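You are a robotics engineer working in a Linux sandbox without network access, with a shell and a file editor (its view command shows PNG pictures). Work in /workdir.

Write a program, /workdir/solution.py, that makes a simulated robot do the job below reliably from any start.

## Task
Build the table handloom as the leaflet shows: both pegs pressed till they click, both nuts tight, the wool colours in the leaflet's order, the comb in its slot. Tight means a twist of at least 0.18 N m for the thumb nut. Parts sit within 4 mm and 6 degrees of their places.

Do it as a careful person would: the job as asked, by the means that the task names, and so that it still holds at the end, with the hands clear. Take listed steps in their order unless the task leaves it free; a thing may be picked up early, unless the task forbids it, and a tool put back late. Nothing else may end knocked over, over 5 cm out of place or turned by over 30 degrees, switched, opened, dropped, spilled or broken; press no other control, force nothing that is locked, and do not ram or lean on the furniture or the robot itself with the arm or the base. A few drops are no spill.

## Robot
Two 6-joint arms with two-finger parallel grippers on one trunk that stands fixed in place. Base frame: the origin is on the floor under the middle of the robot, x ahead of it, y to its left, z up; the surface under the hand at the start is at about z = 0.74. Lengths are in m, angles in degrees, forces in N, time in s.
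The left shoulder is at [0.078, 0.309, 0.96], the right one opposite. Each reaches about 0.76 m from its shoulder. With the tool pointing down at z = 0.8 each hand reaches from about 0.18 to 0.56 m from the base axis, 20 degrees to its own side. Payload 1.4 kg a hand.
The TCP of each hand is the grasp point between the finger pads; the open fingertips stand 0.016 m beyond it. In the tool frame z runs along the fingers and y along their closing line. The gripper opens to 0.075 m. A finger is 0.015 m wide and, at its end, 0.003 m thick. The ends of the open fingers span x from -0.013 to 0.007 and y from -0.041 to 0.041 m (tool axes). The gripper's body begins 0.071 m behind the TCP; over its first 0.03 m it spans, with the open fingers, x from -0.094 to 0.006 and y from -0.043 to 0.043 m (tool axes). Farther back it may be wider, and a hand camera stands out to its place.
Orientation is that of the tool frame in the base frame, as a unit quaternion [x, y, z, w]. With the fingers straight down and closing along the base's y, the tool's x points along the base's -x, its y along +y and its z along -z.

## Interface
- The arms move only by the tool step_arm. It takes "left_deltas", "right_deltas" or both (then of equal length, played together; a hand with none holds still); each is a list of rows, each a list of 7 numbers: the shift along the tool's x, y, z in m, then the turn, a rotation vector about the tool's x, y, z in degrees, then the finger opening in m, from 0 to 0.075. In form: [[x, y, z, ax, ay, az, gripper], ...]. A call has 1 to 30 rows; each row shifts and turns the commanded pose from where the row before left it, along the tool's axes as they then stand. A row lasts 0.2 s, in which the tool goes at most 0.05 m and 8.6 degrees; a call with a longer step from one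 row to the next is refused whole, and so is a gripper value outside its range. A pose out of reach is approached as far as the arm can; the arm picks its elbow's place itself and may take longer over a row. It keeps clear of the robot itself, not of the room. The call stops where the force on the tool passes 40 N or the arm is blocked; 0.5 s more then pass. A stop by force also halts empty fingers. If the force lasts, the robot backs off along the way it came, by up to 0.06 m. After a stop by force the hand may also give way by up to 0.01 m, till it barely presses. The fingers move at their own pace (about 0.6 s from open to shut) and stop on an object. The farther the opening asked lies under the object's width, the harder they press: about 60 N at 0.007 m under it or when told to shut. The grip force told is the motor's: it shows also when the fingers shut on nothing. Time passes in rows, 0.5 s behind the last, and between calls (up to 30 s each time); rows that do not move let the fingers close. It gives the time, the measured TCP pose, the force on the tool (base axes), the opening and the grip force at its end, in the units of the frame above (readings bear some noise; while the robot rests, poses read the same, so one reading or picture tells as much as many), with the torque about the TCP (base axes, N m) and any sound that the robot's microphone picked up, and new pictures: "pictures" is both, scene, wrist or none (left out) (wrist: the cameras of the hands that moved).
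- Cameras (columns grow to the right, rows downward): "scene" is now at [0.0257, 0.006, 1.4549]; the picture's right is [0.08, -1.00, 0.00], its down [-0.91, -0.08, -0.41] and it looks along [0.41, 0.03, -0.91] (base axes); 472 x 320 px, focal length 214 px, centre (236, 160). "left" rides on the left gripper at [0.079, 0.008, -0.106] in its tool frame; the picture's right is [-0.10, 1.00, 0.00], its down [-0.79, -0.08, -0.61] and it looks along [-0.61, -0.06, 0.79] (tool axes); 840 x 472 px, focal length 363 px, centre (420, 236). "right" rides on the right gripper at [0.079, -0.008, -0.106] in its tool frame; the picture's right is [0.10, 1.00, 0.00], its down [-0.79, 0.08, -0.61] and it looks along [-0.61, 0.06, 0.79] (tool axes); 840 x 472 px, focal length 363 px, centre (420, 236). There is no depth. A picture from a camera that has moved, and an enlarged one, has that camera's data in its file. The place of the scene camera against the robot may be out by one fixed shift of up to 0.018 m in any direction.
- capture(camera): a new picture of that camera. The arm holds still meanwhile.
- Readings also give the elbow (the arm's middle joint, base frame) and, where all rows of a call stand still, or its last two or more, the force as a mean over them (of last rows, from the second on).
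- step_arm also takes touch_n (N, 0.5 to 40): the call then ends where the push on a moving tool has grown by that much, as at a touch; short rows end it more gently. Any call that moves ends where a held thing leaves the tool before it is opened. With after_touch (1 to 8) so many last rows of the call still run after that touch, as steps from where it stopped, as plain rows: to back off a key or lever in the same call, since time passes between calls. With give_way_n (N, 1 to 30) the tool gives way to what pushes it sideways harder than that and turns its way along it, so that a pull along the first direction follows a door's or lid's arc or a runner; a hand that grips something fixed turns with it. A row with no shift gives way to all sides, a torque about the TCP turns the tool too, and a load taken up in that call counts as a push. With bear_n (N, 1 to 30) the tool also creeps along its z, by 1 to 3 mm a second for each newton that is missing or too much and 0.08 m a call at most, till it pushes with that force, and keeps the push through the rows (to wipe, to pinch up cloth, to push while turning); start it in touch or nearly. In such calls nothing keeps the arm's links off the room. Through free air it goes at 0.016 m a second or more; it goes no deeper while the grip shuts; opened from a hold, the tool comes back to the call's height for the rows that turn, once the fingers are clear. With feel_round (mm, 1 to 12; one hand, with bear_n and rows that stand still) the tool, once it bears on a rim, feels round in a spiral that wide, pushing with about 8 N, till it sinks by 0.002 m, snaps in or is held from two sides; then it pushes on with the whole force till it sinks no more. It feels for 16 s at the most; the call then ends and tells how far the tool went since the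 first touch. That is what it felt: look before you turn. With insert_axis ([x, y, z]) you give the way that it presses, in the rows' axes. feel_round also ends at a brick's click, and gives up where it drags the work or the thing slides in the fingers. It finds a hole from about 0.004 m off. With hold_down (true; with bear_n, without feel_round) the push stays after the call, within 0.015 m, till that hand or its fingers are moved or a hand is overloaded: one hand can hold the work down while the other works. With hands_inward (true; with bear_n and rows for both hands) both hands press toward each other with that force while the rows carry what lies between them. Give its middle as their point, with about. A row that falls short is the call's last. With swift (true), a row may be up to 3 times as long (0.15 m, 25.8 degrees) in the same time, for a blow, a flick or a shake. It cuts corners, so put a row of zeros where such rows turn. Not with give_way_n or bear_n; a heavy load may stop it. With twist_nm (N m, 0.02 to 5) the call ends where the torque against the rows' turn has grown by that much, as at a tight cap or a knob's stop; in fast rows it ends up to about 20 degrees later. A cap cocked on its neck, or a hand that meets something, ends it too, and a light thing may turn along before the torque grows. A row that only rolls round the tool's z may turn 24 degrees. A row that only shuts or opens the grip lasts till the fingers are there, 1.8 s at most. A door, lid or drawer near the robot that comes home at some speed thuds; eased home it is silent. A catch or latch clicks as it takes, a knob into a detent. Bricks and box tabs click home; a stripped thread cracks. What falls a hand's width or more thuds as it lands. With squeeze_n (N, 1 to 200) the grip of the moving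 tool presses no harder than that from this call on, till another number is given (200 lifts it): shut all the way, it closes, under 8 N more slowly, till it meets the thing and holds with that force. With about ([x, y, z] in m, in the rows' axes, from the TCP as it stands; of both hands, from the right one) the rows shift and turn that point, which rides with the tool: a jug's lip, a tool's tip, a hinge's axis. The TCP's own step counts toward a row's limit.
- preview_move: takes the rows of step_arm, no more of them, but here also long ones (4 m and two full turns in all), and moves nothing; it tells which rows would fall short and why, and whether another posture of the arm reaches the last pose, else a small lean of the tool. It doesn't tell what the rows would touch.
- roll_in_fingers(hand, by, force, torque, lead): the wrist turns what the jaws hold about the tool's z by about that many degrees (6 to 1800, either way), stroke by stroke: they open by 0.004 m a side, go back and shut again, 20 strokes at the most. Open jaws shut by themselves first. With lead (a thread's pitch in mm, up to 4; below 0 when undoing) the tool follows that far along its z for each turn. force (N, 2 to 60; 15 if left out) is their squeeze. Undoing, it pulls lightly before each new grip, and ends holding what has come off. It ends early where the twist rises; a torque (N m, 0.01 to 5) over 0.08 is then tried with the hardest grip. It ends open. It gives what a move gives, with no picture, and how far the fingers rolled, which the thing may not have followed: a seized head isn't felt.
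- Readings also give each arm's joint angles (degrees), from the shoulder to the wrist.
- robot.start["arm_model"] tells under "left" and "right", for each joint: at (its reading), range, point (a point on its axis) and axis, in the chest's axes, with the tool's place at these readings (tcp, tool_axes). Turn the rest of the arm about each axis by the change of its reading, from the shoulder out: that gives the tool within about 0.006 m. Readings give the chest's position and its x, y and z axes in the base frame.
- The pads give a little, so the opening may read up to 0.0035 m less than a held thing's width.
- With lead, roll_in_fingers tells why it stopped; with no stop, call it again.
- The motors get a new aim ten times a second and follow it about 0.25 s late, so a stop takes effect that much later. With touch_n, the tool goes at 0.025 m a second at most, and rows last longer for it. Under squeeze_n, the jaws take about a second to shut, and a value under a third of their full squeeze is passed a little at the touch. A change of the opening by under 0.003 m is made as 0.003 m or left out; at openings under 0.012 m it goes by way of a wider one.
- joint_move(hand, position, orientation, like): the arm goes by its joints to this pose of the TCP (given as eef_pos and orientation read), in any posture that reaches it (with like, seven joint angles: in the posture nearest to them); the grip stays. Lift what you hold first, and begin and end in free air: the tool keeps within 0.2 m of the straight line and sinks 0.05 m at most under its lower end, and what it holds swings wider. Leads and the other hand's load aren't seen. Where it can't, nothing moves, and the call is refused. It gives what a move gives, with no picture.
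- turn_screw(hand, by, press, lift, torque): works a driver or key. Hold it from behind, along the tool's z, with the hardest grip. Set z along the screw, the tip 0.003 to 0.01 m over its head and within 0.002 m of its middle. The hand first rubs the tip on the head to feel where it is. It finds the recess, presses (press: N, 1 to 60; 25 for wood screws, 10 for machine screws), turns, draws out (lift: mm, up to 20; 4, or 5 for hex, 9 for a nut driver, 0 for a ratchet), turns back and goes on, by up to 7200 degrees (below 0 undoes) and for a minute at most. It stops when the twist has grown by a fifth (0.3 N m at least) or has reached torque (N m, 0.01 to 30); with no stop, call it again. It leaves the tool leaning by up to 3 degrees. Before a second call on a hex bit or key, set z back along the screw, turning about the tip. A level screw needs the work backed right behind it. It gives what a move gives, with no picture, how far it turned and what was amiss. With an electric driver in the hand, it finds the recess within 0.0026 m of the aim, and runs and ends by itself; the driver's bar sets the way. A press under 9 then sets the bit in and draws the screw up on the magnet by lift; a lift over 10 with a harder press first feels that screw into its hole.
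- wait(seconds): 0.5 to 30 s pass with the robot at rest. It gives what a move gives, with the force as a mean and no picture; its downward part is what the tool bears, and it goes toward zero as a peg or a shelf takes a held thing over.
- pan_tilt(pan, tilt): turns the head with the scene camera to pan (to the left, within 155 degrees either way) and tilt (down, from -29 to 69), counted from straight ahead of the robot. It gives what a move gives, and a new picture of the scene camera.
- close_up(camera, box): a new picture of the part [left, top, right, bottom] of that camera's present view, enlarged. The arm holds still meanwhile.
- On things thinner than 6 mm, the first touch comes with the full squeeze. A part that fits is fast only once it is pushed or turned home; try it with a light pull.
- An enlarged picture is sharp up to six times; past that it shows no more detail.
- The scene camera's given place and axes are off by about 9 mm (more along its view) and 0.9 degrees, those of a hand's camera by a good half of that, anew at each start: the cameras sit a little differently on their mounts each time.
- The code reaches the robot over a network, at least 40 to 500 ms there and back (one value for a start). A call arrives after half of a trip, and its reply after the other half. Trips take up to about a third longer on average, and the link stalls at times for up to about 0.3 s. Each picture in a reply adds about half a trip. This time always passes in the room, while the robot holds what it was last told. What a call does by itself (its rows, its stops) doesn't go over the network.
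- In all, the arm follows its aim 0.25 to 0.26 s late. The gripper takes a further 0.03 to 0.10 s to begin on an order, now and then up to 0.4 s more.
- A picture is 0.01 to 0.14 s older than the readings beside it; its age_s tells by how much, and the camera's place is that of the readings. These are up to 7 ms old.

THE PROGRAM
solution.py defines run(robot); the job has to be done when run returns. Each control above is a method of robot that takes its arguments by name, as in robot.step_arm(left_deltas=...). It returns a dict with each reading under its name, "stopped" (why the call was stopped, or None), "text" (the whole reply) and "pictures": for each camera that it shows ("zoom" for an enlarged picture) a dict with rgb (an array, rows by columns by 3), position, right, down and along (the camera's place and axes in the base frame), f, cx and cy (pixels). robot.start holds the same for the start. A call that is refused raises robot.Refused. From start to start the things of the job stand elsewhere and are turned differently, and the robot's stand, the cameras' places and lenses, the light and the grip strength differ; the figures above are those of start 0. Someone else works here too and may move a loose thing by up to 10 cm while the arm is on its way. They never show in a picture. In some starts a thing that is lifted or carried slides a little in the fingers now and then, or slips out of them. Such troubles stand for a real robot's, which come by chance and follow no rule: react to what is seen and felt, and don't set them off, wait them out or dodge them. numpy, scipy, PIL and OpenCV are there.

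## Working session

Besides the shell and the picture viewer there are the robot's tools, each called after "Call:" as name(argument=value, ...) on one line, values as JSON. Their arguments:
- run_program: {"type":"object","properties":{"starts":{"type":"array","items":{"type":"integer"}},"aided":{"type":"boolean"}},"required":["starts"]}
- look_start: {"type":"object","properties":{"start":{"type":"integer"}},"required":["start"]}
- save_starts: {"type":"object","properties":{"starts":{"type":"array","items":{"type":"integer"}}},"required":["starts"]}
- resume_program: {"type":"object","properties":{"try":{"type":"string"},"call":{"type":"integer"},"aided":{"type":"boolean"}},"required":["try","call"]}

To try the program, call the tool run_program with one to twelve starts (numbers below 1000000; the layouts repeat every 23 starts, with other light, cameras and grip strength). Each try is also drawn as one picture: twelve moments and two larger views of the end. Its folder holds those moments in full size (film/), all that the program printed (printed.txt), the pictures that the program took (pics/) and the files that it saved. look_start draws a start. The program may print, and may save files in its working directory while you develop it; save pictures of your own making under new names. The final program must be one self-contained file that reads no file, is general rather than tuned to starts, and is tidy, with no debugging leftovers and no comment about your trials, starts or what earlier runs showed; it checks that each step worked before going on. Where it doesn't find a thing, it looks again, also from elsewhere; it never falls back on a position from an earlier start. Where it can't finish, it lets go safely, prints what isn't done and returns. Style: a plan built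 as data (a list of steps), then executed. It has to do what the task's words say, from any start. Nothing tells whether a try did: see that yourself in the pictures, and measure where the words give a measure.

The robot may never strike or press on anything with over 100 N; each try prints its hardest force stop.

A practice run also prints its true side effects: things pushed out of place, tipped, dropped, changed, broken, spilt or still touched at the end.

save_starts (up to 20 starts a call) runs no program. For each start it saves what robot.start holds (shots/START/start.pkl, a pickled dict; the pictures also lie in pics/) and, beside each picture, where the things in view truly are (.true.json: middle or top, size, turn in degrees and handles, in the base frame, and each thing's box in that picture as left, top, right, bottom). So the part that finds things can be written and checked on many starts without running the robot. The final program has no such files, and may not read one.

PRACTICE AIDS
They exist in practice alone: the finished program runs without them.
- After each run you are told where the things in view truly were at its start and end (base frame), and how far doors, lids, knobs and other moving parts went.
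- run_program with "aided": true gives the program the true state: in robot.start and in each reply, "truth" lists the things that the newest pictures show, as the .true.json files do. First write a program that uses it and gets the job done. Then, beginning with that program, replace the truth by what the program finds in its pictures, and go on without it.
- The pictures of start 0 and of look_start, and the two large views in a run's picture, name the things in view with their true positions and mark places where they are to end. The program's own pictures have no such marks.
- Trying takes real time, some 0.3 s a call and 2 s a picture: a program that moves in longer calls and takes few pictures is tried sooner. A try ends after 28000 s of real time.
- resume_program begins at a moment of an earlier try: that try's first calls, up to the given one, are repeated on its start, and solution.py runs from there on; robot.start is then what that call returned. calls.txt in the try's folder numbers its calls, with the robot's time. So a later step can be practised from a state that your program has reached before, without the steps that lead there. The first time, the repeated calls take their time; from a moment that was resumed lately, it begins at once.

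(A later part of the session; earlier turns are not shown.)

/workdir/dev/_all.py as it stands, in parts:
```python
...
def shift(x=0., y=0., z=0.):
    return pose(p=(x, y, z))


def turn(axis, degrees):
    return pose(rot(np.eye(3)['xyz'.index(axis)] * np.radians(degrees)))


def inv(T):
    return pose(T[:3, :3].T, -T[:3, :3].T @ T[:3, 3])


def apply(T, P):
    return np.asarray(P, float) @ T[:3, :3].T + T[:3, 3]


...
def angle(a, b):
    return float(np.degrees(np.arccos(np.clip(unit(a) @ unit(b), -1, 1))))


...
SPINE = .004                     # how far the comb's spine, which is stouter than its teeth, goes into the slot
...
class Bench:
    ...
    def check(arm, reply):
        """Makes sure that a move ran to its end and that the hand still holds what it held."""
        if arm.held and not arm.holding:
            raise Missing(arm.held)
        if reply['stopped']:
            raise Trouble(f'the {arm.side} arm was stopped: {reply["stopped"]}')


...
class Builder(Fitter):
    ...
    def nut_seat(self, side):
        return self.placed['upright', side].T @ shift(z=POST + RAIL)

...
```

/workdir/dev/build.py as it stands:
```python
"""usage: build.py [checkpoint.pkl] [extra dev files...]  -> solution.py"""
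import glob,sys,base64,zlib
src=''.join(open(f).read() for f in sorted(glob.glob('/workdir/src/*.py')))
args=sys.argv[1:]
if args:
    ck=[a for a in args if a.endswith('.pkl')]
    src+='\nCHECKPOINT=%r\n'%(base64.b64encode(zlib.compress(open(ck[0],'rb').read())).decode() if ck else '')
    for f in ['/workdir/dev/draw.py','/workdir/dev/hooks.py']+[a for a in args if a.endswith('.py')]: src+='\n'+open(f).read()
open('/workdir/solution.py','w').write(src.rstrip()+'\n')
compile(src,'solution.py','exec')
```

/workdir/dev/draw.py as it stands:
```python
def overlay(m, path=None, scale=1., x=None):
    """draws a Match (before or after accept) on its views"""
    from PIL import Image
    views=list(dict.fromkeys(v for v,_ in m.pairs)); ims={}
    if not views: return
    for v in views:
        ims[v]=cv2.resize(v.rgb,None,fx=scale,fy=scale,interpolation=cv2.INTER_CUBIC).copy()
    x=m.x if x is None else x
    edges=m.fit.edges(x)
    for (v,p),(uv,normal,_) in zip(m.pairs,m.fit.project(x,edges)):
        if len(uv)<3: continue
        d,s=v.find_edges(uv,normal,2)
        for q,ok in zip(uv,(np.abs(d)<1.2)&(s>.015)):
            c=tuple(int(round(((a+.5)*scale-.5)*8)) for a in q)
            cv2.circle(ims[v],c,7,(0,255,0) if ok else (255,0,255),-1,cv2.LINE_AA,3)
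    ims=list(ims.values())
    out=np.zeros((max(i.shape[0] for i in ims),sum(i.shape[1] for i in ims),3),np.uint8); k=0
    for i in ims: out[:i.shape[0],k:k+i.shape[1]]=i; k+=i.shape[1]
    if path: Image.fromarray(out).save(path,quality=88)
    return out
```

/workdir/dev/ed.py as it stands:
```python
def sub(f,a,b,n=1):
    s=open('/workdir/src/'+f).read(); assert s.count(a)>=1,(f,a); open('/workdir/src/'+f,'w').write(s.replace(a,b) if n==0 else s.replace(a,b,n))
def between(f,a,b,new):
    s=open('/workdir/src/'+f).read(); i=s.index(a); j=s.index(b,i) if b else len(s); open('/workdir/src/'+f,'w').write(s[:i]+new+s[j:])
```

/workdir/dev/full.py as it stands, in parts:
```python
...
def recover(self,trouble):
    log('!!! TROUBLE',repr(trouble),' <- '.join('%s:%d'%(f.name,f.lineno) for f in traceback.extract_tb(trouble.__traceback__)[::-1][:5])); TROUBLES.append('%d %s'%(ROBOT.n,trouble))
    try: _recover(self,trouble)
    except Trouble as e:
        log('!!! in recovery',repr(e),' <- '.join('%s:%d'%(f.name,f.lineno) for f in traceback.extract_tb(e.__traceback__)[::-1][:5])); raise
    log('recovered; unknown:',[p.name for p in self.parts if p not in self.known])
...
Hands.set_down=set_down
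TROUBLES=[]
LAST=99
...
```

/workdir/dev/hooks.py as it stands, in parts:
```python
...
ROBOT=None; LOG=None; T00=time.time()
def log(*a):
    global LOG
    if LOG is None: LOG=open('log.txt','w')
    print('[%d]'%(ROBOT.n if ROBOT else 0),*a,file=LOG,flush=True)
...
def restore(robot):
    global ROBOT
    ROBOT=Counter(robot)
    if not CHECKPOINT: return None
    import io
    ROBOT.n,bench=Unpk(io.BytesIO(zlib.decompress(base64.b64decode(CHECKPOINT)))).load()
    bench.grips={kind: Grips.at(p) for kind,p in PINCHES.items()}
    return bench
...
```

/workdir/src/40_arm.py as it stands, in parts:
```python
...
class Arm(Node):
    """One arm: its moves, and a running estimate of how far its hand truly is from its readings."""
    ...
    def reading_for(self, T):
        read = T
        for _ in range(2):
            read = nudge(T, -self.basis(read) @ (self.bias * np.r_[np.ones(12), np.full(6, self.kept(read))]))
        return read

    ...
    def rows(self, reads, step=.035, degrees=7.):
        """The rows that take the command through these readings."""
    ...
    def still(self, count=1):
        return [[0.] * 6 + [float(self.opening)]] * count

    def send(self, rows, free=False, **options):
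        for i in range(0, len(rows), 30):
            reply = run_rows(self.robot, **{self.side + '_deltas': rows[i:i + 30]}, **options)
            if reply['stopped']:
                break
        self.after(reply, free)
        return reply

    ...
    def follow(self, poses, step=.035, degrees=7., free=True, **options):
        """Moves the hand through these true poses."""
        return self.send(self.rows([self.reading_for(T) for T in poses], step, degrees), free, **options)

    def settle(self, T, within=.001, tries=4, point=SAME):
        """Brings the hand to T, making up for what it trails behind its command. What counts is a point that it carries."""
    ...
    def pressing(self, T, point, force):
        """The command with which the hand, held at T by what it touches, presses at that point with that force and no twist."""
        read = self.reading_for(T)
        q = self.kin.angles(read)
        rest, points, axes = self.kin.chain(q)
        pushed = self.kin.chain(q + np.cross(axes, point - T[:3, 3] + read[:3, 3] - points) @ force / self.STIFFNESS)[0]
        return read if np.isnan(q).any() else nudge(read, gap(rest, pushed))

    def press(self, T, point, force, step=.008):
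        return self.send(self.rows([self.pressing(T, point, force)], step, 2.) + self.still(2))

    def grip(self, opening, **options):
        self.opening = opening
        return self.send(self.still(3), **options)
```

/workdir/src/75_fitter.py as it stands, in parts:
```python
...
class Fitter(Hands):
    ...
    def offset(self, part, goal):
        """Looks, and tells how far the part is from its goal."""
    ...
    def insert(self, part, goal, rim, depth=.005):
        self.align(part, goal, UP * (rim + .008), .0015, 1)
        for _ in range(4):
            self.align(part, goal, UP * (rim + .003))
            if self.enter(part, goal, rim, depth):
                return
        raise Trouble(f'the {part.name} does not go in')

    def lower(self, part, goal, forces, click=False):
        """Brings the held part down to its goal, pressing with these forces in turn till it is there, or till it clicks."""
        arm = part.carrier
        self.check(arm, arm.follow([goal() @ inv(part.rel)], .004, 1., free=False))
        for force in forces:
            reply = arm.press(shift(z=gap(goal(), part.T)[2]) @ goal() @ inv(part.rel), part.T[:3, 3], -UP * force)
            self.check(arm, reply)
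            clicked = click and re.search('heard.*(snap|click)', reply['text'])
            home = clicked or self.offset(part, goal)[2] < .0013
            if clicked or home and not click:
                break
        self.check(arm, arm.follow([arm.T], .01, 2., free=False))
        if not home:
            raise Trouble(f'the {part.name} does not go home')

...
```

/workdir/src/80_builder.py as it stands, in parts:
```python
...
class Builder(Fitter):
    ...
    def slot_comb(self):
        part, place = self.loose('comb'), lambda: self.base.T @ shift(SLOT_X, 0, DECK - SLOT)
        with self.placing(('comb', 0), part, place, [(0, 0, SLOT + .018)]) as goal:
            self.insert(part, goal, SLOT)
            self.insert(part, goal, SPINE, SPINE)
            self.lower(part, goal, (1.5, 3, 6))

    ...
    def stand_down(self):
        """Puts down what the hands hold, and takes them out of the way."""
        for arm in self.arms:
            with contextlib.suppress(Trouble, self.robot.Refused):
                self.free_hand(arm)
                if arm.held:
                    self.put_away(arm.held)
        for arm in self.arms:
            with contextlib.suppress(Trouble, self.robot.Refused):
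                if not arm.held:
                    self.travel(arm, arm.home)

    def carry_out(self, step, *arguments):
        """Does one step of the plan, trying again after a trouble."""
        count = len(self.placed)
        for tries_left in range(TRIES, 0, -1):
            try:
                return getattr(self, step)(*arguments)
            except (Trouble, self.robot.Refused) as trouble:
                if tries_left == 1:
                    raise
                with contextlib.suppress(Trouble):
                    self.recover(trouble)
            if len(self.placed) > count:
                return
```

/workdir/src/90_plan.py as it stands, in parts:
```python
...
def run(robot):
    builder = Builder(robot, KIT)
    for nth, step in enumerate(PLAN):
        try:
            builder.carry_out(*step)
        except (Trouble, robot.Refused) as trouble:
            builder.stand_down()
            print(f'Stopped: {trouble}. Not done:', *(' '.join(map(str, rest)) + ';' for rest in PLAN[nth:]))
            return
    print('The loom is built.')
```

```bash
cd /workdir && cat > /tmp/e.py <<'EOF'
exec(open('/workdir/dev/ed.py').read())
sub('40_arm.py','''    def press(self, T, point, force, step=.008):
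        return self.send(self.rows([self.pressing(T, point, force)], step, 2.) + self.still(2))
''','''    def press(self, T, point, forces, step=.008):
        """Presses with a force, or with several in turn."""
        return self.send(self.rows([self.pressing(T, point, force) for force in np.reshape(forces, (-1, 3))], step, 2.) + self.still(2))
''')
sub('75_fitter.py','''    def lower(self, part, goal, forces, click=False):''','''    def work_in(self, part, goal, rim):
        """Lowers the held part on to a rim that is too close a fit to be steered past, and sways it there till it sinks."""
        arm, phase = part.carrier, np.arange(1, 25) * np.pi / 6
        sway = np.c_[1.4 * np.sin(phase), .8 * np.sin(phase / 2 + .5) * np.sin(phase / 4), -np.ones(24)] @ self.base.T[:3, :3].T
        self.check(arm, arm.follow([goal() @ inv(part.rel)], .004, 1., free=False))
        for force in (1.3, 1.8, 2.4, 2.8, 3.2, 3.2):
            height = self.offset(part, goal)[2]
            if height < rim / 2:
                break
            T = shift(z=min(height, rim) - .002) @ goal()
            self.check(arm, arm.press(T @ inv(part.rel), T[:3, 3], force * sway, .004))

    def lower(self, part, goal, forces, click=False):''')
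sub('80_builder.py','''            self.insert(part, goal, SPINE, SPINE)
''','''            self.work_in(part, goal, SPINE)
''')
EOF
python /tmp/e.py; grep -h TROUBLE runs/02[78]_start*/log.txt runs/031_start*/log.txt | grep -v "out of reach" | cut -c1-200; cat src/50_world.py
```

```text
[942] !!! TROUBLE Missing('the red bobbin is not where it was') reach:1510 <- take:1537 <- pick:1548 <- fetch:1678 <- placing:1813
[136] !!! TROUBLE Missing('the upright is not where it was') reach:1510 <- take:1537 <- pick:1548 <- fetch:1678 <- placing:1813
[1377] !!! TROUBLE Trouble('no hand can bring the comb to its place') fetch:1687 <- placing:1813 <- __enter__:141 <- slot_comb:1989 <- carry_out:2133
[463] !!! TROUBLE Missing('the base is not where it was') offset:1752 <- offset:2283 <- align:1758 <- hang_rod:1966 <- carry_out:2143
[296] !!! TROUBLE Missing('the green bobbin is not where it was') reach:1517 <- take:1537 <- pick:1548 <- fetch:1683 <- placing:1820
[318] !!! TROUBLE Trouble('the fingers do not go round the peg') reach:1523 <- take:1537 <- pick:1548 <- fetch:1683 <- placing:1820
[340] !!! TROUBLE Trouble('the fingers do not go round the peg') reach:1523 <- take:1537 <- pick:1548 <- fetch:1683 <- placing:1820
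[355] !!! TROUBLE Missing('the base is not where it was') reach:1517 <- take:1537 <- pick:1548 <- fetch:1683 <- placing:1820
[1320] !!! TROUBLE Trouble('the comb does not go home') lower:1802 <- slot_comb:1998 <- carry_out:2143
[1361] !!! TROUBLE Trouble('the comb does not go home') lower:1802 <- slot_comb:1998 <- carry_out:2143
[378] !!! TROUBLE Missing('the beam is not where it was') check:1359 <- travel:1353 <- placing:1823 <- __enter__:141 <- hang_rod:1965
[395] !!! TROUBLE Missing('the heddle is not where it was') reach:1517 <- take:1537 <- pick:1548 <- fetch:1683 <- placing:1820
[631] !!! TROUBLE Missing('the nut is not where it was') check:1359 <- travel:1353 <- placing:1823 <- __enter__:141 <- set_nut:1983
[674] !!! TROUBLE Missing('the nut is not where it was') offset:1749 <- offset:2283 <- align:1758 <- insert:1784 <- set_nut:1984
[700] !!! TROUBLE Missing('the nut is not where it was') offset:1749 <- offset:2283 <- align:1758 <- insert:1784 <- set_nut:1984
[779] !!! TROUBLE Trouble('the nut cannot be brought over its place') align:1763 <- insert:1784 <- set_nut:1984 <- carry_out:2143
[28] !!! TROUBLE Missing('the rail is not where it was') reach:1517 <- draw_base:1931 <- carry_out:2143
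[271] !!! TROUBLE Trouble('the peg cannot be brought over its place') align:1763 <- insert:1782 <- press_peg:1959 <- carry_out:2143
[1413] !!! TROUBLE Trouble('the comb does not go home') lower:1802 <- slot_comb:1998 <- carry_out:2143
[148] !!! TROUBLE Missing('the upright is not where it was') reach:1601 <- take:1627 <- pick:1638 <- fetch:1807 <- placing:1905
[587] !!! TROUBLE Missing('the nut is not where it was') check:1442 <- travel:1436 <- placing:1908 <- __enter__:141 <- set_nut:2070
[1582] !!! TROUBLE Trouble('the comb does not go in') insert:1872 <- slot_comb:2085 <- carry_out:2223
[59] !!! TROUBLE Missing('the rail is not where it was') reach:1607 <- take:1627 <- pick:1638 <- fetch:1807 <- placing:1905
[87] !!! TROUBLE Missing('the upright is not where it was') check:1442 <- travel:1436 <- hand_over:1698 <- fetch:1809 <- placing:1905
[1254] !!! TROUBLE Trouble('the fingers do not go round the black bobbin') reach:1613 <- take:1627 <- pick:1638 <- fetch:1807 <- placing:1905
# ---------------------------------------------------------------- cameras and parts

class Lens(Node):
    """A camera, on an arm or on the head."""

    def __init__(self, robot, name, picture, arm=None):
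        self.robot, self.name, self.parent, self.frame = robot, name, arm, View(picture)
        self.rel = inv(arm.read) @ self.frame.T if arm else self.frame.T
        self.root = np.kron(np.eye(2), self.rel[:3, :3]) @ (spread((3, 3.5, 6), .3) if arm else spread((12, 12, 22), .9))

    def learn(self, root, x, cov):
        super().learn(root, x, cov)
        self.root = root @ np.linalg.cholesky(cov)

    def window(self, points, margin):
        """The box of the picture round these points, or None if that is nearly all of it."""
        uv, size = self.frame.pixel(apply(inv(self.T), points)), self.frame.size
        depth = max(apply(inv(self.T), points)[:, 2].min(), .05)
        share = max(((np.ptp(uv, axis=0) + 2 * margin * self.frame.f / depth) / size).max(), 1 / (3 if self.parent else 6))
        corner = np.clip((uv.min(0) + uv.max(0) - size * share) / 2, 0, size * (1 - share))
        return [float(v) for v in (*corner, *(corner + size * share))] if share < .8 else None

    def shows(self, view, part):
        P = apply(inv(self.T), part.points)
        return (view.inside(view.pixel(P), -20) & (P[:, 2] > .02) & (P[:, 2] < (.45 if self.parent else 2))).any()

    def picture(self, box=None):
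        if box is None:
            return self.robot.capture(camera=self.name)['pictures'][self.name]
        return self.robot.close_up(camera=self.name, box=box)['pictures']['zoom']

    def view(self, points=None, margin=.02):
        view = View(self.picture(None if points is None else self.window(points, margin)))
        view.lens = self
        return view


class Part(Node):
    def __init__(self, kind, colour=None, shape=None):
        self.kind, self.colour, self.shape, self.fitted = kind, colour or kind, shape or SHAPES[kind], False
        self.name = f'{colour} {kind}' if colour else kind
        self.leeway = None   # how far it may have moved unseen, as a spread

    def put(self, parent, T, mm, degrees, pivot=None):
        """Notes that the part is at T, on this parent; the spreads count along the parent's axes."""
        self.parent, self.rel = parent, T if parent is None else inv(parent.T) @ T
        self.root = spread(mm, degrees, self.rel[:3, 3] - (self.rel[:3, 3] if pivot is None else pivot))
        self.leeway = 3 * self.root

    def lay(self, T, mm=2., degrees=1.5, tilt=.2):
        self.put(None, T, (mm, mm, mm / 2), (tilt, tilt, degrees), apply(T, self.shape.middle))
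        self.leeway = np.c_[spread((12, 12, 0), (0, 0, 4), T[:3, 3] - self.middle), self.lengthwise(.035)]

    def lengthwise(self, size):
        """A spread along a rod or the rail: a shift that way hardly shows, except at the ends."""
        return np.r_[self.rel[:3, 1] * size * (self.kind in ('beam', 'heddle', 'rail')), 0, 0, 0]

    def lose(self):
        self.parent, self.rel, self.fitted = None, None, False

    @property
    def carrier(self):
        first = self.line()[0]
        return first if isinstance(first, Arm) else None

    @property
    def middle(self):
        return apply(self.T, self.shape.middle)

    @property
    def points(self):
        return apply(self.T, self.shape.skin)


class Match:
    """Parts fitted to views, together with all that they and the cameras ride on."""

    def __init__(self, pairs, screens=None, reaches=None):
        self.pairs = pairs
        self.nodes = list(dict.fromkeys(n for view, part in self.pairs for n in view.lens.line() + part.line()))
        self.roots = [node.doubt() for node in self.nodes]
        self.ends = np.cumsum([0] + [root.shape[1] for root in self.roots])
        self.rels, self.screens = [node.rel for node in self.nodes], screens
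        self.x, self.cov, self.quality = np.zeros(self.ends[-1]), np.eye(self.ends[-1]), []
        if self.pairs:
            sights = [(view, part.shape, part.carrier) for view, part in self.pairs]
            self.fit = Fit(sights, self.place, self.ends[-1], screens and self.blockers)
            self.x, self.cov, self.quality = self.fit.refine(self.x, reaches) if reaches else self.fit.solve()

    def poses(self, x):
        out = {None: np.eye(4)}
        for node, rel, root, a, b in zip(self.nodes, self.rels, self.roots, self.ends, self.ends[1:]):
            out[node] = out[node.parent] @ (nudge(rel, root @ x[a:b]) if x[a:b].any() else rel)
        return out

    def place(self, x):
        poses = self.poses(x)
        back = {view.lens: inv(poses[view.lens]) for view, _ in self.pairs}
        return [back[view.lens] @ poses[part] for view, part in self.pairs]

    def blockers(self, x):
        poses, lists = self.poses(x), {}
        for lens in {view.lens for view, _ in self.pairs}:
            back = inv(poses[lens])
            lists[lens] = [(node, (shape, back @ (poses[node] if node in poses else node.T) @ T, margin))
                           for node, shape, T, margin in self.screens(lens)]
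        return [[entry for node, entry in lists[view.lens] if node is not part] for view, part in self.pairs]

    def share(self, part, lens=None):
        """The number of the part's edge points that should show, and the share of them that do."""
        found = [q for (view, p), q in zip(self.pairs, self.quality) if p is part and lens in (None, view.lens)]
        count = sum(n for n, _ in found)
        return count, sum(n * share for n, share in found) / max(count, 1)

    def doubts(self, part):
        return any(p is part and count >= 20 and share < .82 for (_, p), (count, share) in zip(self.pairs, self.quality))

    def sees(self, part, lens=None):
        count, share = self.share(part, lens)
        return count >= 20 and share > .5

    def misses(self, part, below, lens=None):
        count, share = self.share(part, lens)
        return count >= 40 and share < below

    def seek(self, part):
        """Tries whether the part suits the pictures better a little way off. If so, it is noted there."""
        poses, rng = self.poses(self.x), np.random.default_rng(0)
        sights = [(view, inv(poses[view.lens]) @ poses[part.parent], P, D) for (view, p), (P, D, _) in
                  zip(self.pairs, self.fit.edges(self.x, -30)) if p is part and len(P) > 10]
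        rel, root = inv(poses[part.parent]) @ poses[part], part.leeway
        if not sights:
            return False

        def scores(draws, blur):
            e = draws @ root.T
            R = Rotation.from_rotvec(e[:, 3:]).as_matrix() @ rel[:3, :3]
            total = -.006 * (draws ** 2).sum(1)
            for view, T, P, D in sights:
                some = slice(None, None, len(P) // 100 + 1)
                C = (T[:3, :3] @ R @ P[some].T).transpose(0, 2, 1) + apply(T, rel[:3, 3] + e[:, :3])[:, None]
                normal = image_normals(apply(T @ rel, P[some]), D[some] @ (T @ rel)[:3, :3].T)
                total = total + view.edge_scores(view.pixel(C), normal, blur).mean(1)
            return total

        draws = rng.normal(size=(2500, root.shape[1]))
        for blur, scatter in ((3., .15), (1.5, .05)):
            best = draws[np.argsort(-scores(draws, blur))[:25]]
            draws = np.repeat(best, 30, 0) + rng.normal(size=(750, root.shape[1])) * scatter
        draws[0] = 0
        final = scores(draws, 1.5)
        better = final.max() > 1.06 * final[0] + .01
        if better:
            part.rel = nudge(rel, root @ draws[final.argmax()])
        return better

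    def accept(self):
        for node, root, a, b in zip(self.nodes, self.roots, self.ends, self.ends[1:]):
            node.learn(root, self.x[a:b], self.cov[a:b, a:b])
        return self
```

```bash
cd /workdir && cat > /tmp/e.py <<'EOF'
exec(open('/workdir/dev/ed.py').read())
sub('80_builder.py',"with contextlib.suppress(Trouble, self.robot.Refused):","with contextlib.suppress(Exception):",0)
sub('80_builder.py',"            except (Trouble, self.robot.Refused) as trouble:","            except Exception as trouble:")
sub('80_builder.py',"                with contextlib.suppress(Trouble):\n                    self.recover","                with contextlib.suppress(Exception):\n                    self.recover")
sub('90_plan.py',"except (Trouble, robot.Refused) as trouble:","except Exception as trouble:")
s=open('/workdir/dev/full.py').read()
s=s.replace("TROUBLES.append('%d %s'%(ROBOT.n,trouble))","TROUBLES.append('%d %s'%(ROBOT.n,str(trouble).replace('the ','').replace(' is not where it was','?')[:48]))")
s=s.replace("    except Trouble as e:\n        log('!!! in recovery'","    except Exception as e:\n        log('!!! in recovery'")
s=s.replace("TROUBLES=[]","""_barred=Arm.barred
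def barred(self,poses):
    r=_barred(self,poses)
    if r: log('   BARRED',self.side,len(poses),ROBOT.last['text'][:170])
    return r
Arm.barred=barred
TROUBLES=[]""")
open('/workdir/dev/full.py','w').write(s)
EOF
python /tmp/e.py; python dev/build.py dev/full.py
```

```text
(no output)
```

Call:
run_program(starts=[3,8,10,29,4,9], aided=true)

```text
start 3: the program ran to its end; ended at 2149 s after 1473 calls; force stops 0; side effects: none; picture: runs/034_start3/film.png
truly, at the start (base frame, m): loom base middle [0.61, 0.033, 0.767], turned -93.0 degrees; warp beam middle [0.507, -0.206, 0.757], turned 2.0 degrees; red heddle rod middle [0.509, -0.252, 0.754], turned 2.0 degrees; warp beam middle [0.511, -0.299, 0.757], turned 2.0 degrees; loom upright middle [0.576, 0.426, 0.754], turned -88.0 degrees; loom upright middle [0.574, 0.338, 0.754], turned -88.0 degrees; bobbin rail middle [0.535, 0.243, 0.766], turned -2.0 degrees; red wool bobbin middle [0.618, -0.348, 0.764], turned -88.0 degrees; blue wool bobbin middle [0.458, -0.355, 0.764], turned -88.0 degrees; cream wool bobbin middle [0.54, -0.412, 0.764], turned -88.0 degrees; green wool bobbin middle [0.62, -0.408, 0.764], turned -88.0 degrees; yellow wool bobbin middle [0.46, -0.415, 0.764], turned -88.0 degrees; black wool bobbin middle [0.538, -0.351, 0.764], turned -88.0 degrees; small beating comb middle [0.407, 0.337, 0.755], turned 178.0 degrees; warping peg middle [0.378, -0.358, 0.77], turned -88.0 degrees; thumb nut middle [0.396, 0.44, 0.755], turned -92.0 degrees
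truly, at the end (base frame, m): loom base middle [0.4, -0.002, 0.767], turned -90.0 degrees; warp beam middle [0.408, -0.003, 0.801], turned 90.0 degrees; red heddle rod middle [0.407, -0.004, 0.845], turned 90.0 degrees; warp beam middle [0.407, -0.004, 0.889], turned 90.0 degrees; loom upright middle [0.421, -0.112, 0.843], turned -90.0 degrees; loom upright middle [0.422, 0.107, 0.843], turned -90.0 degrees; bobbin rail middle [0.435, -0.003, 0.932], turned -90.0 degrees; red wool bobbin middle [0.435, 0.064, 0.944], turned 1.0 degrees; blue wool bobbin middle [0.434, 0.038, 0.944], turned 21.0 degrees; cream wool bobbin middle [0.434, 0.011, 0.944], turned 67.0 degrees; green wool bobbin middle [0.434, -0.016, 0.944], turned 16.0 degrees; yellow wool bobbin middle [0.435, -0.043, 0.944], turned 66.0 degrees; black wool bobbin middle [0.434, -0.07, 0.944], turned 48.0 degrees; small beating comb middle [0.338, -0.002, 0.789], turned -91.0 degrees; warping peg middle [0.34, 0.083, 0.801], turned -27.0 degrees; thumb nut middle [0.434, -0.112, 0.935], turned -148.0 degrees
calls 1473 real 1707 troubles []

start 8: the program ran to its end; ended at 2027 s after 1477 calls; force stops 0; side effects: none; picture: runs/034_start8/film.png
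truly, at the start (base frame, m): loom base middle [0.563, 0.118, 0.767], turned -74.0 degrees; warp beam middle [0.481, -0.114, 0.757], turned 11.0 degrees; red heddle rod middle [0.49, -0.16, 0.754], turned 11.0 degrees; warp beam middle [0.499, -0.206, 0.757], turned 11.0 degrees; loom upright middle [0.528, 0.532, 0.754], turned -82.0 degrees; loom upright middle [0.534, 0.443, 0.754], turned -82.0 degrees; bobbin rail middle [0.506, 0.345, 0.766], turned 4.0 degrees; red wool bobbin middle [0.612, -0.239, 0.764], turned -79.0 degrees; blue wool bobbin middle [0.455, -0.269, 0.764], turned -79.0 degrees; cream wool bobbin middle [0.545, -0.313, 0.764], turned -79.0 degrees; green wool bobbin middle [0.623, -0.298, 0.764], turned -79.0 degrees; yellow wool bobbin middle [0.466, -0.328, 0.764], turned -79.0 degrees; black wool bobbin middle [0.533, -0.254, 0.764], turned -79.0 degrees; small beating comb middle [0.369, 0.425, 0.755], turned -176.0 degrees; warping peg middle [0.376, -0.284, 0.77], turned -79.0 degrees; thumb nut middle [0.347, 0.527, 0.755], turned -86.0 degrees
truly, at the end (base frame, m): loom base middle [0.361, 0.067, 0.767], turned -91.0 degrees; warp beam middle [0.369, 0.065, 0.801], turned 89.0 degrees; red heddle rod middle [0.368, 0.067, 0.845], turned 89.0 degrees; warp beam middle [0.369, 0.066, 0.889], turned 89.0 degrees; loom upright middle [0.38, -0.043, 0.843], turned -91.0 degrees; loom upright middle [0.385, 0.176, 0.843], turned -91.0 degrees; bobbin rail middle [0.396, 0.066, 0.932], turned -91.0 degrees; red wool bobbin middle [0.397, 0.134, 0.944], turned 9.0 degrees; blue wool bobbin middle [0.398, 0.106, 0.944], turned 56.0 degrees; cream wool bobbin middle [0.397, 0.079, 0.944], turned -22.0 degrees; green wool bobbin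 middle [0.396, 0.052, 0.944], turned -23.0 degrees; yellow wool bobbin middle [0.395, 0.025, 0.944], turned -22.0 degrees; black wool bobbin middle [0.395, -0.002, 0.944], turned -23.0 degrees; small beating comb middle [0.299, 0.068, 0.789], turned -91.0 degrees; warping peg middle [0.303, 0.153, 0.8], turned 84.0 degrees; thumb nut middle [0.394, -0.043, 0.935], turned -179.0 degrees
calls 1477 real 1739 troubles []

start 10: the program ran to its end; ended at 2152 s after 1518 calls; force stops 0; side effects: none; picture: runs/034_start10/film.png
truly, at the start (base frame, m): loom base middle [0.558, 0.05, 0.767], turned -74.0 degrees; warp beam middle [0.487, -0.175, 0.757], turned 4.0 degrees; red heddle rod middle [0.49, -0.221, 0.754], turned 4.0 degrees; warp beam middle [0.493, -0.268, 0.757], turned 4.0 degrees; loom upright middle [0.522, 0.456, 0.754], turned -83.0 degrees; loom upright middle [0.527, 0.368, 0.754], turned -83.0 degrees; bobbin rail middle [0.496, 0.27, 0.766], turned 3.0 degrees; red wool bobbin middle [0.602, -0.314, 0.764], turned -86.0 degrees; blue wool bobbin middle [0.442, -0.325, 0.764], turned -86.0 degrees; cream wool bobbin middle [0.526, -0.38, 0.764], turned -86.0 degrees; yellow wool bobbin middle [0.446, -0.385, 0.764], turned -86.0 degrees; black wool bobbin middle [0.522, -0.32, 0.764], turned -86.0 degrees; small beating comb middle [0.361, 0.353, 0.755], turned -177.0 degrees; warping peg middle [0.362, -0.33, 0.77], turned -86.0 degrees; thumb nut middle [0.34, 0.455, 0.755], turned -87.0 degrees; warping peg middle [0.366, -0.391, 0.77], turned -86.0 degrees
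truly, at the end (base frame, m): loom base middle [0.368, 0.009, 0.767], turned -90.0 degrees; warp beam middle [0.376, 0.01, 0.801], turned 90.0 degrees; red heddle rod middle [0.376, 0.008, 0.845], turned 90.0 degrees; warp beam middle [0.376, 0.009, 0.889], turned 90.0 degrees; loom upright middle [0.389, -0.101, 0.843], turned -91.0 degrees; loom upright middle [0.39, 0.119, 0.843], turned -91.0 degrees; bobbin rail middle [0.403, 0.008, 0.932], turned -91.0 degrees; red wool bobbin middle [0.403, 0.076, 0.944], turned -8.0 degrees; blue wool bobbin middle [0.404, 0.048, 0.944], turned 48.0 degrees; cream wool bobbin middle [0.403, 0.022, 0.944], turned 94.0 degrees; green wool bobbin middle [0.402, -0.005, 0.944], turned 23.0 degrees; yellow wool bobbin middle [0.402, -0.032, 0.944], turned -23.0 degrees; black wool bobbin middle [0.403, -0.059, 0.944], turned -21.0 degrees; small beating comb middle [0.307, 0.008, 0.789], turned -90.0 degrees; warping peg middle [0.309, 0.094, 0.8], turned -11.0 degrees; thumb nut middle [0.403, -0.102, 0.935], turned -162.0 degrees
calls 1518 real 1823 troubles ['215 upright?', '261 upright has been moved']

start 29: the program ran to its end; ended at 2189 s after 1481 calls; force stops 0; side effects: none; picture: runs/034_start29/film.png
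truly, at the start (base frame, m): loom base middle [0.592, 0.118, 0.767], turned -83.0 degrees; warp beam middle [0.471, -0.103, 0.757], turned 2.0 degrees; red heddle rod middle [0.473, -0.15, 0.754], turned 2.0 degrees; warp beam middle [0.474, -0.196, 0.757], turned 2.0 degrees; loom upright middle [0.535, 0.531, 0.754], turned -94.0 degrees; loom upright middle [0.522, 0.443, 0.754], turned -94.0 degrees; bobbin rail middle [0.472, 0.354, 0.766], turned -9.0 degrees; red wool bobbin middle [0.581, -0.247, 0.764], turned -88.0 degrees; blue wool bobbin middle [0.421, -0.252, 0.764], turned -88.0 degrees; cream wool bobbin middle [0.503, -0.31, 0.764], turned -88.0 degrees; green wool bobbin middle [0.583, -0.307, 0.764], turned -88.0 degrees; yellow wool bobbin middle [0.423, -0.312, 0.764], turned -88.0 degrees; black wool bobbin middle [0.501, -0.249, 0.764], turned -88.0 degrees; small beating comb middle [0.357, 0.462, 0.755], turned 171.0 degrees; warping peg middle [0.341, -0.255, 0.77], turned -88.0 degrees; thumb nut middle [0.357, 0.566, 0.755], turned -99.0 degrees
truly, at the end (base frame, m): loom base middle [0.396, 0.082, 0.767], turned -91.0 degrees; warp beam middle [0.404, 0.082, 0.801], turned 89.0 degrees; red heddle rod middle [0.404, 0.084, 0.845], turned 89.0 degrees; warp beam middle [0.404, 0.083, 0.889], turned 89.0 degrees; loom upright middle [0.415, -0.028, 0.843], turned -91.0 degrees; loom upright middle [0.419, 0.192, 0.843], turned -92.0 degrees; bobbin rail middle [0.431, 0.081, 0.932], turned -91.0 degrees; red wool bobbin middle [0.432, 0.149, 0.944], turned 21.0 degrees; blue wool bobbin middle [0.431, 0.122, 0.944], turned 16.0 degrees; cream wool bobbin middle [0.431, 0.095, 0.944], turned 43.0 degrees; green wool bobbin middle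 [0.43, 0.068, 0.944], turned 49.0 degrees; yellow wool bobbin middle [0.43, 0.041, 0.944], turned 67.0 degrees; black wool bobbin middle [0.43, 0.014, 0.944], turned 20.0 degrees; small beating comb middle [0.334, 0.083, 0.789], turned -91.0 degrees; warping peg middle [0.337, 0.168, 0.801], turned -88.0 degrees; thumb nut middle [0.432, 0.191, 0.935], turned -175.0 degrees
calls 1481 real 1804 troubles ['35 base?']

start 4: the program ran to its end; ended at 2079 s after 1526 calls; force stops 0; side effects: none; picture: runs/034_start4/film.png
truly, at the start (base frame, m): loom base middle [0.582, 0.041, 0.767], turned -84.0 degrees; warp beam middle [0.483, -0.166, 0.757], turned 2.0 degrees; red heddle rod middle [0.484, -0.212, 0.754], turned 2.0 degrees; warp beam middle [0.486, -0.259, 0.757], turned 2.0 degrees; loom upright middle [0.549, 0.469, 0.754], turned -99.0 degrees; loom upright middle [0.529, 0.383, 0.754], turned -99.0 degrees; bobbin rail middle [0.473, 0.297, 0.766], turned -13.0 degrees; red wool bobbin middle [0.593, -0.308, 0.764], turned -88.0 degrees; blue wool bobbin middle [0.434, -0.315, 0.764], turned -88.0 degrees; cream wool bobbin middle [0.516, -0.372, 0.764], turned -88.0 degrees; green wool bobbin middle [0.596, -0.369, 0.764], turned -88.0 degrees; yellow wool bobbin middle [0.436, -0.375, 0.764], turned -88.0 degrees; black wool bobbin middle [0.513, -0.311, 0.764], turned -88.0 degrees; small beating comb middle [0.366, 0.415, 0.755], turned 167.0 degrees; warping peg middle [0.354, -0.318, 0.77], turned -88.0 degrees; thumb nut middle [0.374, 0.518, 0.755], turned -103.0 degrees
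truly, at the end (base frame, m): loom base middle [0.366, 0.018, 0.767], turned -90.0 degrees; warp beam middle [0.374, 0.018, 0.801], turned 90.0 degrees; red heddle rod middle [0.374, 0.018, 0.845], turned 90.0 degrees; warp beam middle [0.374, 0.019, 0.889], turned 90.0 degrees; loom upright middle [0.387, -0.092, 0.843], turned -90.0 degrees; loom upright middle [0.388, 0.129, 0.843], turned -91.0 degrees; bobbin rail middle [0.402, 0.018, 0.932], turned -90.0 degrees; red wool bobbin middle [0.402, 0.085, 0.944], turned -9.0 degrees; blue wool bobbin middle [0.402, 0.059, 0.944], turned 18.0 degrees; cream wool bobbin middle [0.402, 0.032, 0.944], turned -22.0 degrees; green wool bobbin middle [0.402, 0.005, 0.944], turned -23.0 degrees; yellow wool bobbin middle [0.402, -0.022, 0.944], turned -24.0 degrees; black wool bobbin middle [0.402, -0.05, 0.944], turned 48.0 degrees; small beating comb middle [0.305, 0.018, 0.789], turned -90.0 degrees; warping peg middle [0.307, 0.104, 0.801], turned -28.0 degrees; thumb nut middle [0.402, 0.128, 0.935], turned 162.0 degrees
calls 1526 real 1716 troubles ['386 beam has been moved', '1047 nut does not come tight']

start 9: the program ran to its end; ended at 2044 s after 1402 calls; force stops 0; side effects: none; picture: runs/034_start9/film.png
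truly, at the start (base frame, m): loom base middle [0.542, 0.082, 0.767], turned -87.0 degrees; warp beam middle [0.49, -0.174, 0.757], turned 0.0 degrees; red heddle rod middle [0.49, -0.22, 0.754], turned 0.0 degrees; warp beam middle [0.491, -0.267, 0.757], turned 0.0 degrees; loom upright middle [0.521, 0.462, 0.754], turned -86.0 degrees; loom upright middle [0.521, 0.374, 0.754], turned -86.0 degrees; bobbin rail middle [0.485, 0.277, 0.766], turned 0.0 degrees; red wool bobbin middle [0.596, -0.32, 0.764], turned -90.0 degrees; blue wool bobbin middle [0.436, -0.321, 0.764], turned -90.0 degrees; cream wool bobbin middle [0.516, -0.381, 0.764], turned -90.0 degrees; yellow wool bobbin middle [0.436, -0.381, 0.764], turned -90.0 degrees; black wool bobbin middle [0.516, -0.321, 0.764], turned -90.0 degrees; small beating comb middle [0.355, 0.368, 0.755], turned 180.0 degrees; warping peg middle [0.356, -0.321, 0.77], turned -90.0 degrees; thumb nut middle [0.34, 0.471, 0.755], turned -90.0 degrees; warping peg middle [0.356, -0.382, 0.77], turned -90.0 degrees
truly, at the end (base frame, m): loom base middle [0.373, 0.007, 0.767], turned -94.0 degrees; warp beam middle [0.38, 0.008, 0.801], turned 86.0 degrees; red heddle rod middle [0.381, 0.007, 0.845], turned 86.0 degrees; warp beam middle [0.38, 0.008, 0.889], turned 86.0 degrees; loom upright middle [0.386, -0.104, 0.843], turned -94.0 degrees; loom upright middle [0.402, 0.116, 0.843], turned -95.0 degrees; bobbin rail middle [0.407, 0.004, 0.932], turned -94.0 degrees; red wool bobbin middle [0.412, 0.071, 0.944], turned -78.0 degrees; blue wool bobbin middle [0.411, 0.045, 0.944], turned 20.0 degrees; cream wool bobbin middle [0.408, 0.018, 0.944], turned 87.0 degrees; green wool bobbin middle [0.406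, -0.009, 0.944], turned 20.0 degrees; yellow wool bobbin middle [0.404, -0.036, 0.944], turned 42.0 degrees; black wool bobbin middle [0.402, -0.063, 0.944], turned 42.0 degrees; small beating comb middle [0.311, 0.011, 0.789], turned -94.0 degrees; warping peg middle [0.319, 0.097, 0.8], turned -18.0 degrees; thumb nut middle [0.416, 0.115, 0.935], turned 144.0 degrees
calls 1402 real 1736 troubles []
```

```bash
cd /workdir; for r in runs/034_start*; do echo == $r $(grep -c BARRED $r/log.txt); grep -E 'wring|BARRED|!!!' $r/log.txt | cut -c1-220; done; cat runs/034_start4/printed.txt | cut -c1-300
```

```text
== runs/034_start10 0
[215] !!! TROUBLE Missing('the upright is not where it was') reach:1623 <- take:1649 <- pick:1660 <- fetch:1829 <- placing:1939
[261] !!! TROUBLE Trouble('the upright has been moved') reach:1625 <- take:1649 <- hand_over:1721 <- fetch:1831 <- placing:1939
[886]    wring True -0.04 0.14 0.20 0.17 0.12 0.19 0.23 0.31 0.33 0.41 0.47 0.48 0.07
[1065]    wring True 0.03 0.16 0.21 0.20 0.23 0.32 0.41 0.43 0.50 0.49 0.07
== runs/034_start29 0
[35] !!! TROUBLE Missing('the base is not where it was') reach:1623 <- draw_base:2052 <- carry_out:2257
[821]    wring True 0.05 0.10 0.19 0.22 0.27 0.34 0.38 0.43 0.43 0.07
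[1000]    wring True 0.00 0.11 0.19 0.24 0.27 0.33 0.39 0.44 0.49 0.05
== runs/034_start3 0
[803]    wring True -0.03 0.09 0.21 0.21 0.25 0.26 0.36 0.32 0.20 0.34 0.41 0.42 0.07
[1041]    wring True 0.02 0.09 0.10 0.15 0.16 0.13 0.20 0.18 0.24 0.29 0.32 0.31 0.36 0.31 0.24 0.30 0.36 0.40 -0.02
== runs/034_start4 0
[386] !!! TROUBLE Trouble('the beam has been moved') reach:1625 <- take:1649 <- pick:1660 <- fetch:1829 <- placing:1939
[812]    wring True 0.01 0.13 0.15 0.13 0.17 0.22 0.23 0.29 0.34 0.39 0.41 0.48 0.54 0.08
[1047] !!! TROUBLE Trouble('the nut does not come tight') tighten_nut:2182 <- carry_out:2257
[1092]    wring True -0.02 0.24 0.26 0.35 0.43 0.38 0.27 0.13 0.19 0.27 0.42 0.49 0.56 0.61 0.07
== runs/034_start8 0
[806]    wring True -0.03 0.13 0.18 0.16 0.24 0.21 0.26 0.31 0.36 0.40 0.43 0.52 0.58 0.10
[999]    wring True 0.03 0.09 0.12 0.13 0.16 0.20 0.18 0.25 0.27 0.27 0.26 0.16 0.12 0.19 0.34 0.37 0.39 0.45 0.02
== runs/034_start9 0
[763]    wring True -0.01 0.09 0.13 0.18 0.23 0.27 0.32 0.38 0.41 0.45 0.08
[943]    wring True 0.03 0.15 0.16 0.11 0.09 0.15 0.20 0.31 0.30 0.41 0.41 0.44 0.49 0.60 0.05
calls 1526 real 1716 troubles ['386 beam has been moved', '1047 nut does not come tight']
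```

View /workdir/runs/034_start4/film.png

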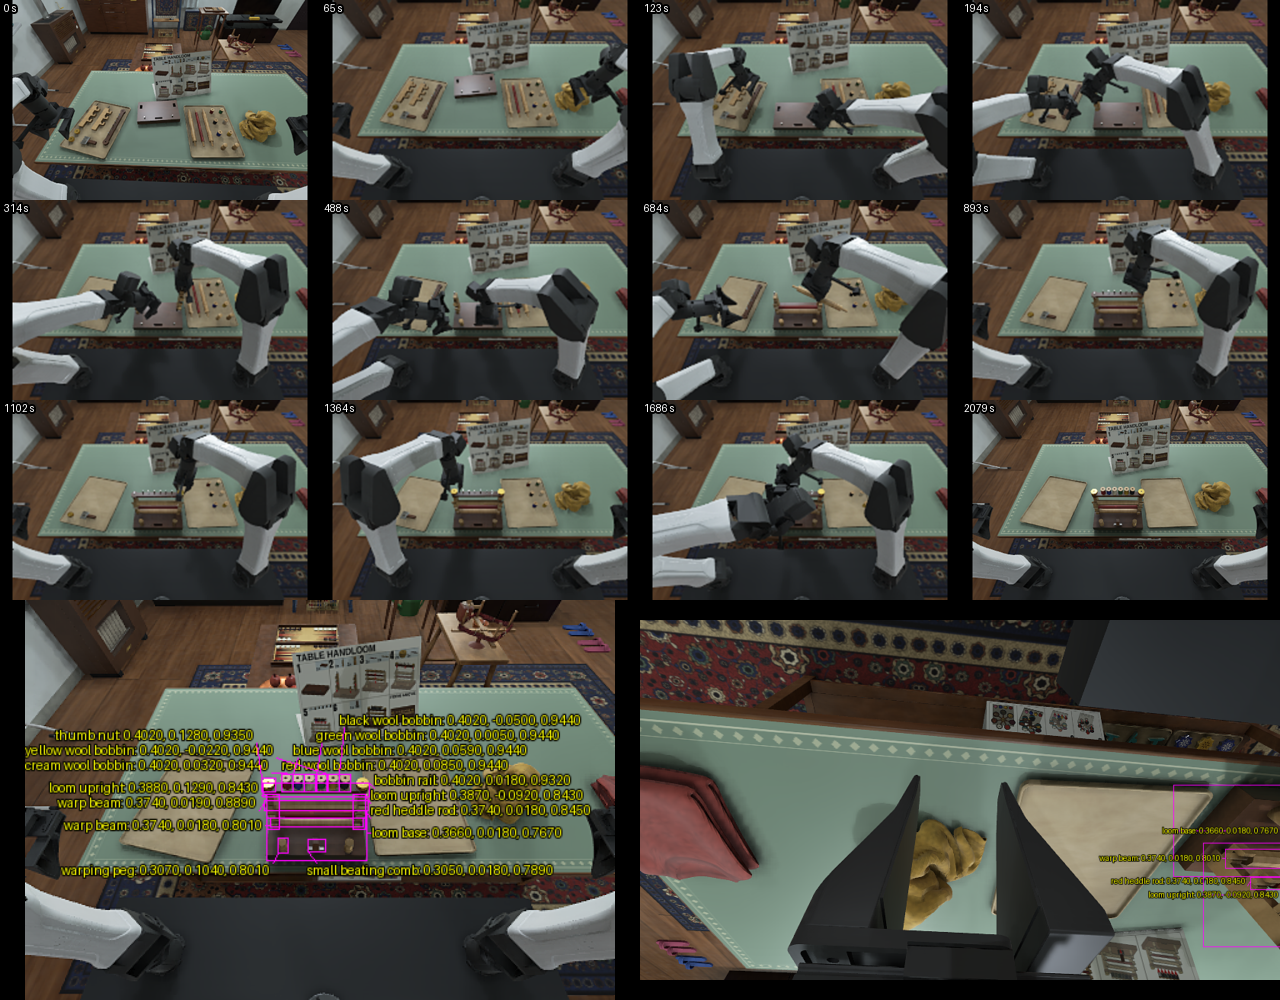

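```bash
cd /workdir && W=190 ./lg 034_start4 850 1092 | grep -E 'offset|call|STEP' | sed "s/step_arm {'squeeze_n': 20, 'twist_nm': 0.15}//" | cut -c1-150 | awk '{printf "%s | ", $0} NR%3==0{print ""}' | cut -c1-330 | head -40;  ls runs/034_start3/ck_10[0-4]*; cat dev/truth.py
```

```text
[850]    offset nut [ 0.1 -0.5  9.   0.  -0.1 -0.3] | [854]    offset nut [-0.4 -0.3  2.2  0.1  0.3  0.1] | [859]    offset nut [-0.2  0.1  0.3  0.1 -0.2  0.2] | 
[865] ##### STEP 14 ('tighten_nut', 1) | [872]    offset nut [ -0.5  -0.1   6.6   0.6  -0.3 -60. ] | [876]    offset nut [ -0.7   0.1   6.9   0.6  -0.4 -60. ] | 
[889]    offset nut [ -0.6  -0.1   6.3   0.2  -0.2 -59.5] | [903]    offset nut [ -0.5   0.1   5.9   0.1  -0.2 -59.3] | [916]    offset nut [ -0.6   0.1   5.1   0.   -0.3 -59.2] | 
[930]    offset nut [ -0.3   0.1   4.2  -0.   -0.1 -59.4] | [943]    offset nut [ -0.6   0.1   3.7  -0.1  -0.2 -59.2] | [957]    offset nut [ -0.6   0.2   2.8  -0.2  -0.2 -59.3] | 
[969]    offset nut [ -0.8   0.2   2.1  -0.2  -0.3 -59.3] | [983]    offset nut [ -0.7   0.1   1.5  -0.1  -0.4 -59.3] | [992]    offset nut [ -0.7   0.3   1.5  -0.1  -0.3 -59.3] | 
[997]    offset nut [ -0.7   0.3   1.5  -0.1  -0.3 -59.3] | [1004]    offset nut [ -0.7   0.2   1.3  -0.2  -0.3 -59.3] | [1014]    offset nut [ -0.7   0.2   1.3  -0.2  -0.3 -59.4] | 
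[1023]    offset nut [ -0.6   0.2   1.4  -0.2  -0.3 -59.3] | [1028]    offset nut [ -0.7   0.2   1.3  -0.2  -0.4 -59.3] | [1034]    offset nut [ -0.6   0.2   1.2  -0.2  -0.3 -59.4] | 
[1045]    offset nut [ -0.6   0.2   1.1  -0.2  -0.2 -59.4] | [1063]    offset nut [ -0.3   0.    1.    0.1  -0.4 -59.3] | [1069]    offset nut [ -0.5   0.1   1.   -0.   -0.4 -59.3] | 
[1076]    offset nut [ -0.6   0.1   0.9  -0.1  -0.3 -59.3] | 
runs/034_start3/ck_1001_look.pkl
runs/034_start3/ck_1009_look.pkl
runs/034_start3/ck_1014_look.pkl
runs/034_start3/ck_1021_look.pkl
runs/034_start3/ck_1043_s15.pkl
runs/034_start3/ck_1049_look.pkl
def true_poses(truth):
    """truth list -> [(name, kind, T)] for things as they lie at the start"""
    out=[]
    yaw_tray=[t['yaw'] for t in truth if t['name']=='bobbin rail'][0]
    for t in truth:
        n=t['name']; c=np.array(t['centre'])
        kind={'loom base':'base','warp beam':'beam','red heddle rod':'heddle','loom upright':'upright','bobbin rail':'rail','small beating comb':'comb','warping peg':'peg','thumb nut':'nut'}.get(n,'bobbin' if 'bobbin' in n else None)
        if kind is None: continue
        R={'base':turn('z',t['yaw']+90),'upright':turn('z',yaw_tray+90)@turn('x',90),'comb':turn('z',t['yaw']+90)@turn('y',90)}.get(kind,turn('z',t['yaw']+90) if kind in('beam','heddle','rail') else np.eye(4))
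        out.append((n,kind,shift(c[0],c[1],TABLE+(0 if kind=='base' else TRAY))@lying(SHAPES[kind],R)))
    return out
def lying(shape, R):
    middle = apply(R, shape.middle)
    return shift(-middle[0], -middle[1], -apply(R, shape.skin)[:, 2].min()) @ R
```

```bash
cd /workdir && cat > dev/m10.py <<'EOF'

def run(robot):
    b=restore(robot); side=1
    nut, arm, seat = b.placed['nut', side], b.arms[side < 0], lambda: b.nut_seat(side)
    G=inv(seat())@arm.T; G[:2,3]-=apply(G,(0,0,.002))[:2]
    hand = lambda degrees: seat() @ turn('z', -degrees) @ G
    def truth():
        r=ROBOT.capture(camera=arm.side)
        return [(t['name'][:9],round(t['yaw'],1)) for t in r['truth'] if t['name'] in('thumb nut','loom base') and (t['name']!='thumb nut' or t['centre'][1]>0.05)]
    def stroke(tag,last,see=False,**kw):
        for d in range(3,last+1,3):
            r=arm.send(arm.rows([arm.reading_for(hand(d))], .02, 1.5) + arm.still(2),**kw)
            log('>>>',tag,d,'read %.1f'%angle((inv(seat()) @ arm.T @ inv(G))[:3, 0], X),'tz %.2f'%arm.torque[2],'F',arm.T[:3,:3].T@arm.force,truth() if see else '',r['stopped'] or '')
    def back():
        arm.follow([arm.T],free=False); arm.grip(.041); log('>>> open',truth()); arm.follow([hand(0)],.02,5.); arm.settle(hand(0),.001,2)
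    log('>>>',truth())
    stroke('dry',36); back()
    arm.grip(0.,squeeze_n=60); stroke('wring',42,True); back()
    arm.grip(0.,squeeze_n=60); stroke('wring2',60,True); back()
    for tw in (.2,.3):
        arm.grip(0.,squeeze_n=60)
        r=arm.send(arm.rows([arm.reading_for(hand(d)) for d in range(2,60,2)],.02,2.1),twist_nm=tw)
        log('>>> twist',tw,'read %.1f'%angle((inv(seat()) @ arm.T @ inv(G))[:3, 0], X),'tz %.2f'%arm.torque[2],r['stopped'],truth()); back()
EOF
python dev/build.py runs/034_start3/ck_1021_look.pkl dev/m10.py
```

```text
(no output)
```

Call:
resume_program(try="034_start3", call=1021, aided=true)

```text
start 3: the program ran to its end; ended at 1711 s after 116 calls; force stops 0; side effects: none; picture: runs/035_start3/film.png
truly, at the start (base frame, m): loom base middle [0.61, 0.033, 0.767], turned -93.0 degrees; warp beam middle [0.507, -0.206, 0.757], turned 2.0 degrees; red heddle rod middle [0.509, -0.252, 0.754], turned 2.0 degrees; warp beam middle [0.511, -0.299, 0.757], turned 2.0 degrees; loom upright middle [0.576, 0.426, 0.754], turned -88.0 degrees; loom upright middle [0.574, 0.338, 0.754], turned -88.0 degrees; bobbin rail middle [0.535, 0.243, 0.766], turned -2.0 degrees; red wool bobbin middle [0.618, -0.348, 0.764], turned -88.0 degrees; blue wool bobbin middle [0.458, -0.355, 0.764], turned -88.0 degrees; cream wool bobbin middle [0.54, -0.412, 0.764], turned -88.0 degrees; green wool bobbin middle [0.62, -0.408, 0.764], turned -88.0 degrees; yellow wool bobbin middle [0.46, -0.415, 0.764], turned -88.0 degrees; black wool bobbin middle [0.538, -0.351, 0.764], turned -88.0 degrees; small beating comb middle [0.407, 0.337, 0.755], turned 178.0 degrees; warping peg middle [0.378, -0.358, 0.77], turned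 -88.0 degrees; thumb nut middle [0.396, 0.44, 0.755], turned -92.0 degrees
truly, at the end (base frame, m): loom base middle [0.4, -0.002, 0.767], turned -90.0 degrees; warp beam middle [0.408, -0.003, 0.801], turned 90.0 degrees; red heddle rod middle [0.407, -0.003, 0.845], turned 90.0 degrees; warp beam middle [0.408, -0.004, 0.889], turned 90.0 degrees; loom upright middle [0.421, -0.112, 0.843], turned -90.0 degrees; loom upright middle [0.422, 0.107, 0.843], turned -90.0 degrees; bobbin rail middle [0.435, -0.002, 0.932], turned -90.0 degrees; red wool bobbin middle [0.618, -0.348, 0.764], turned -88.0 degrees; blue wool bobbin middle [0.458, -0.355, 0.764], turned -88.0 degrees; cream wool bobbin middle [0.54, -0.412, 0.764], turned -88.0 degrees; green wool bobbin middle [0.62, -0.408, 0.764], turned -88.0 degrees; yellow wool bobbin middle [0.46, -0.415, 0.764], turned -88.0 degrees; black wool bobbin middle [0.538, -0.351, 0.764], turned -88.0 degrees; small beating comb middle [0.408, 0.337, 0.755], turned 178.0 degrees; warping peg middle [0.341, 0.083, 0.801], turned -27.0 degrees; thumb nut middle [0.434, -0.112, 0.935], turned -148.0 degrees
```

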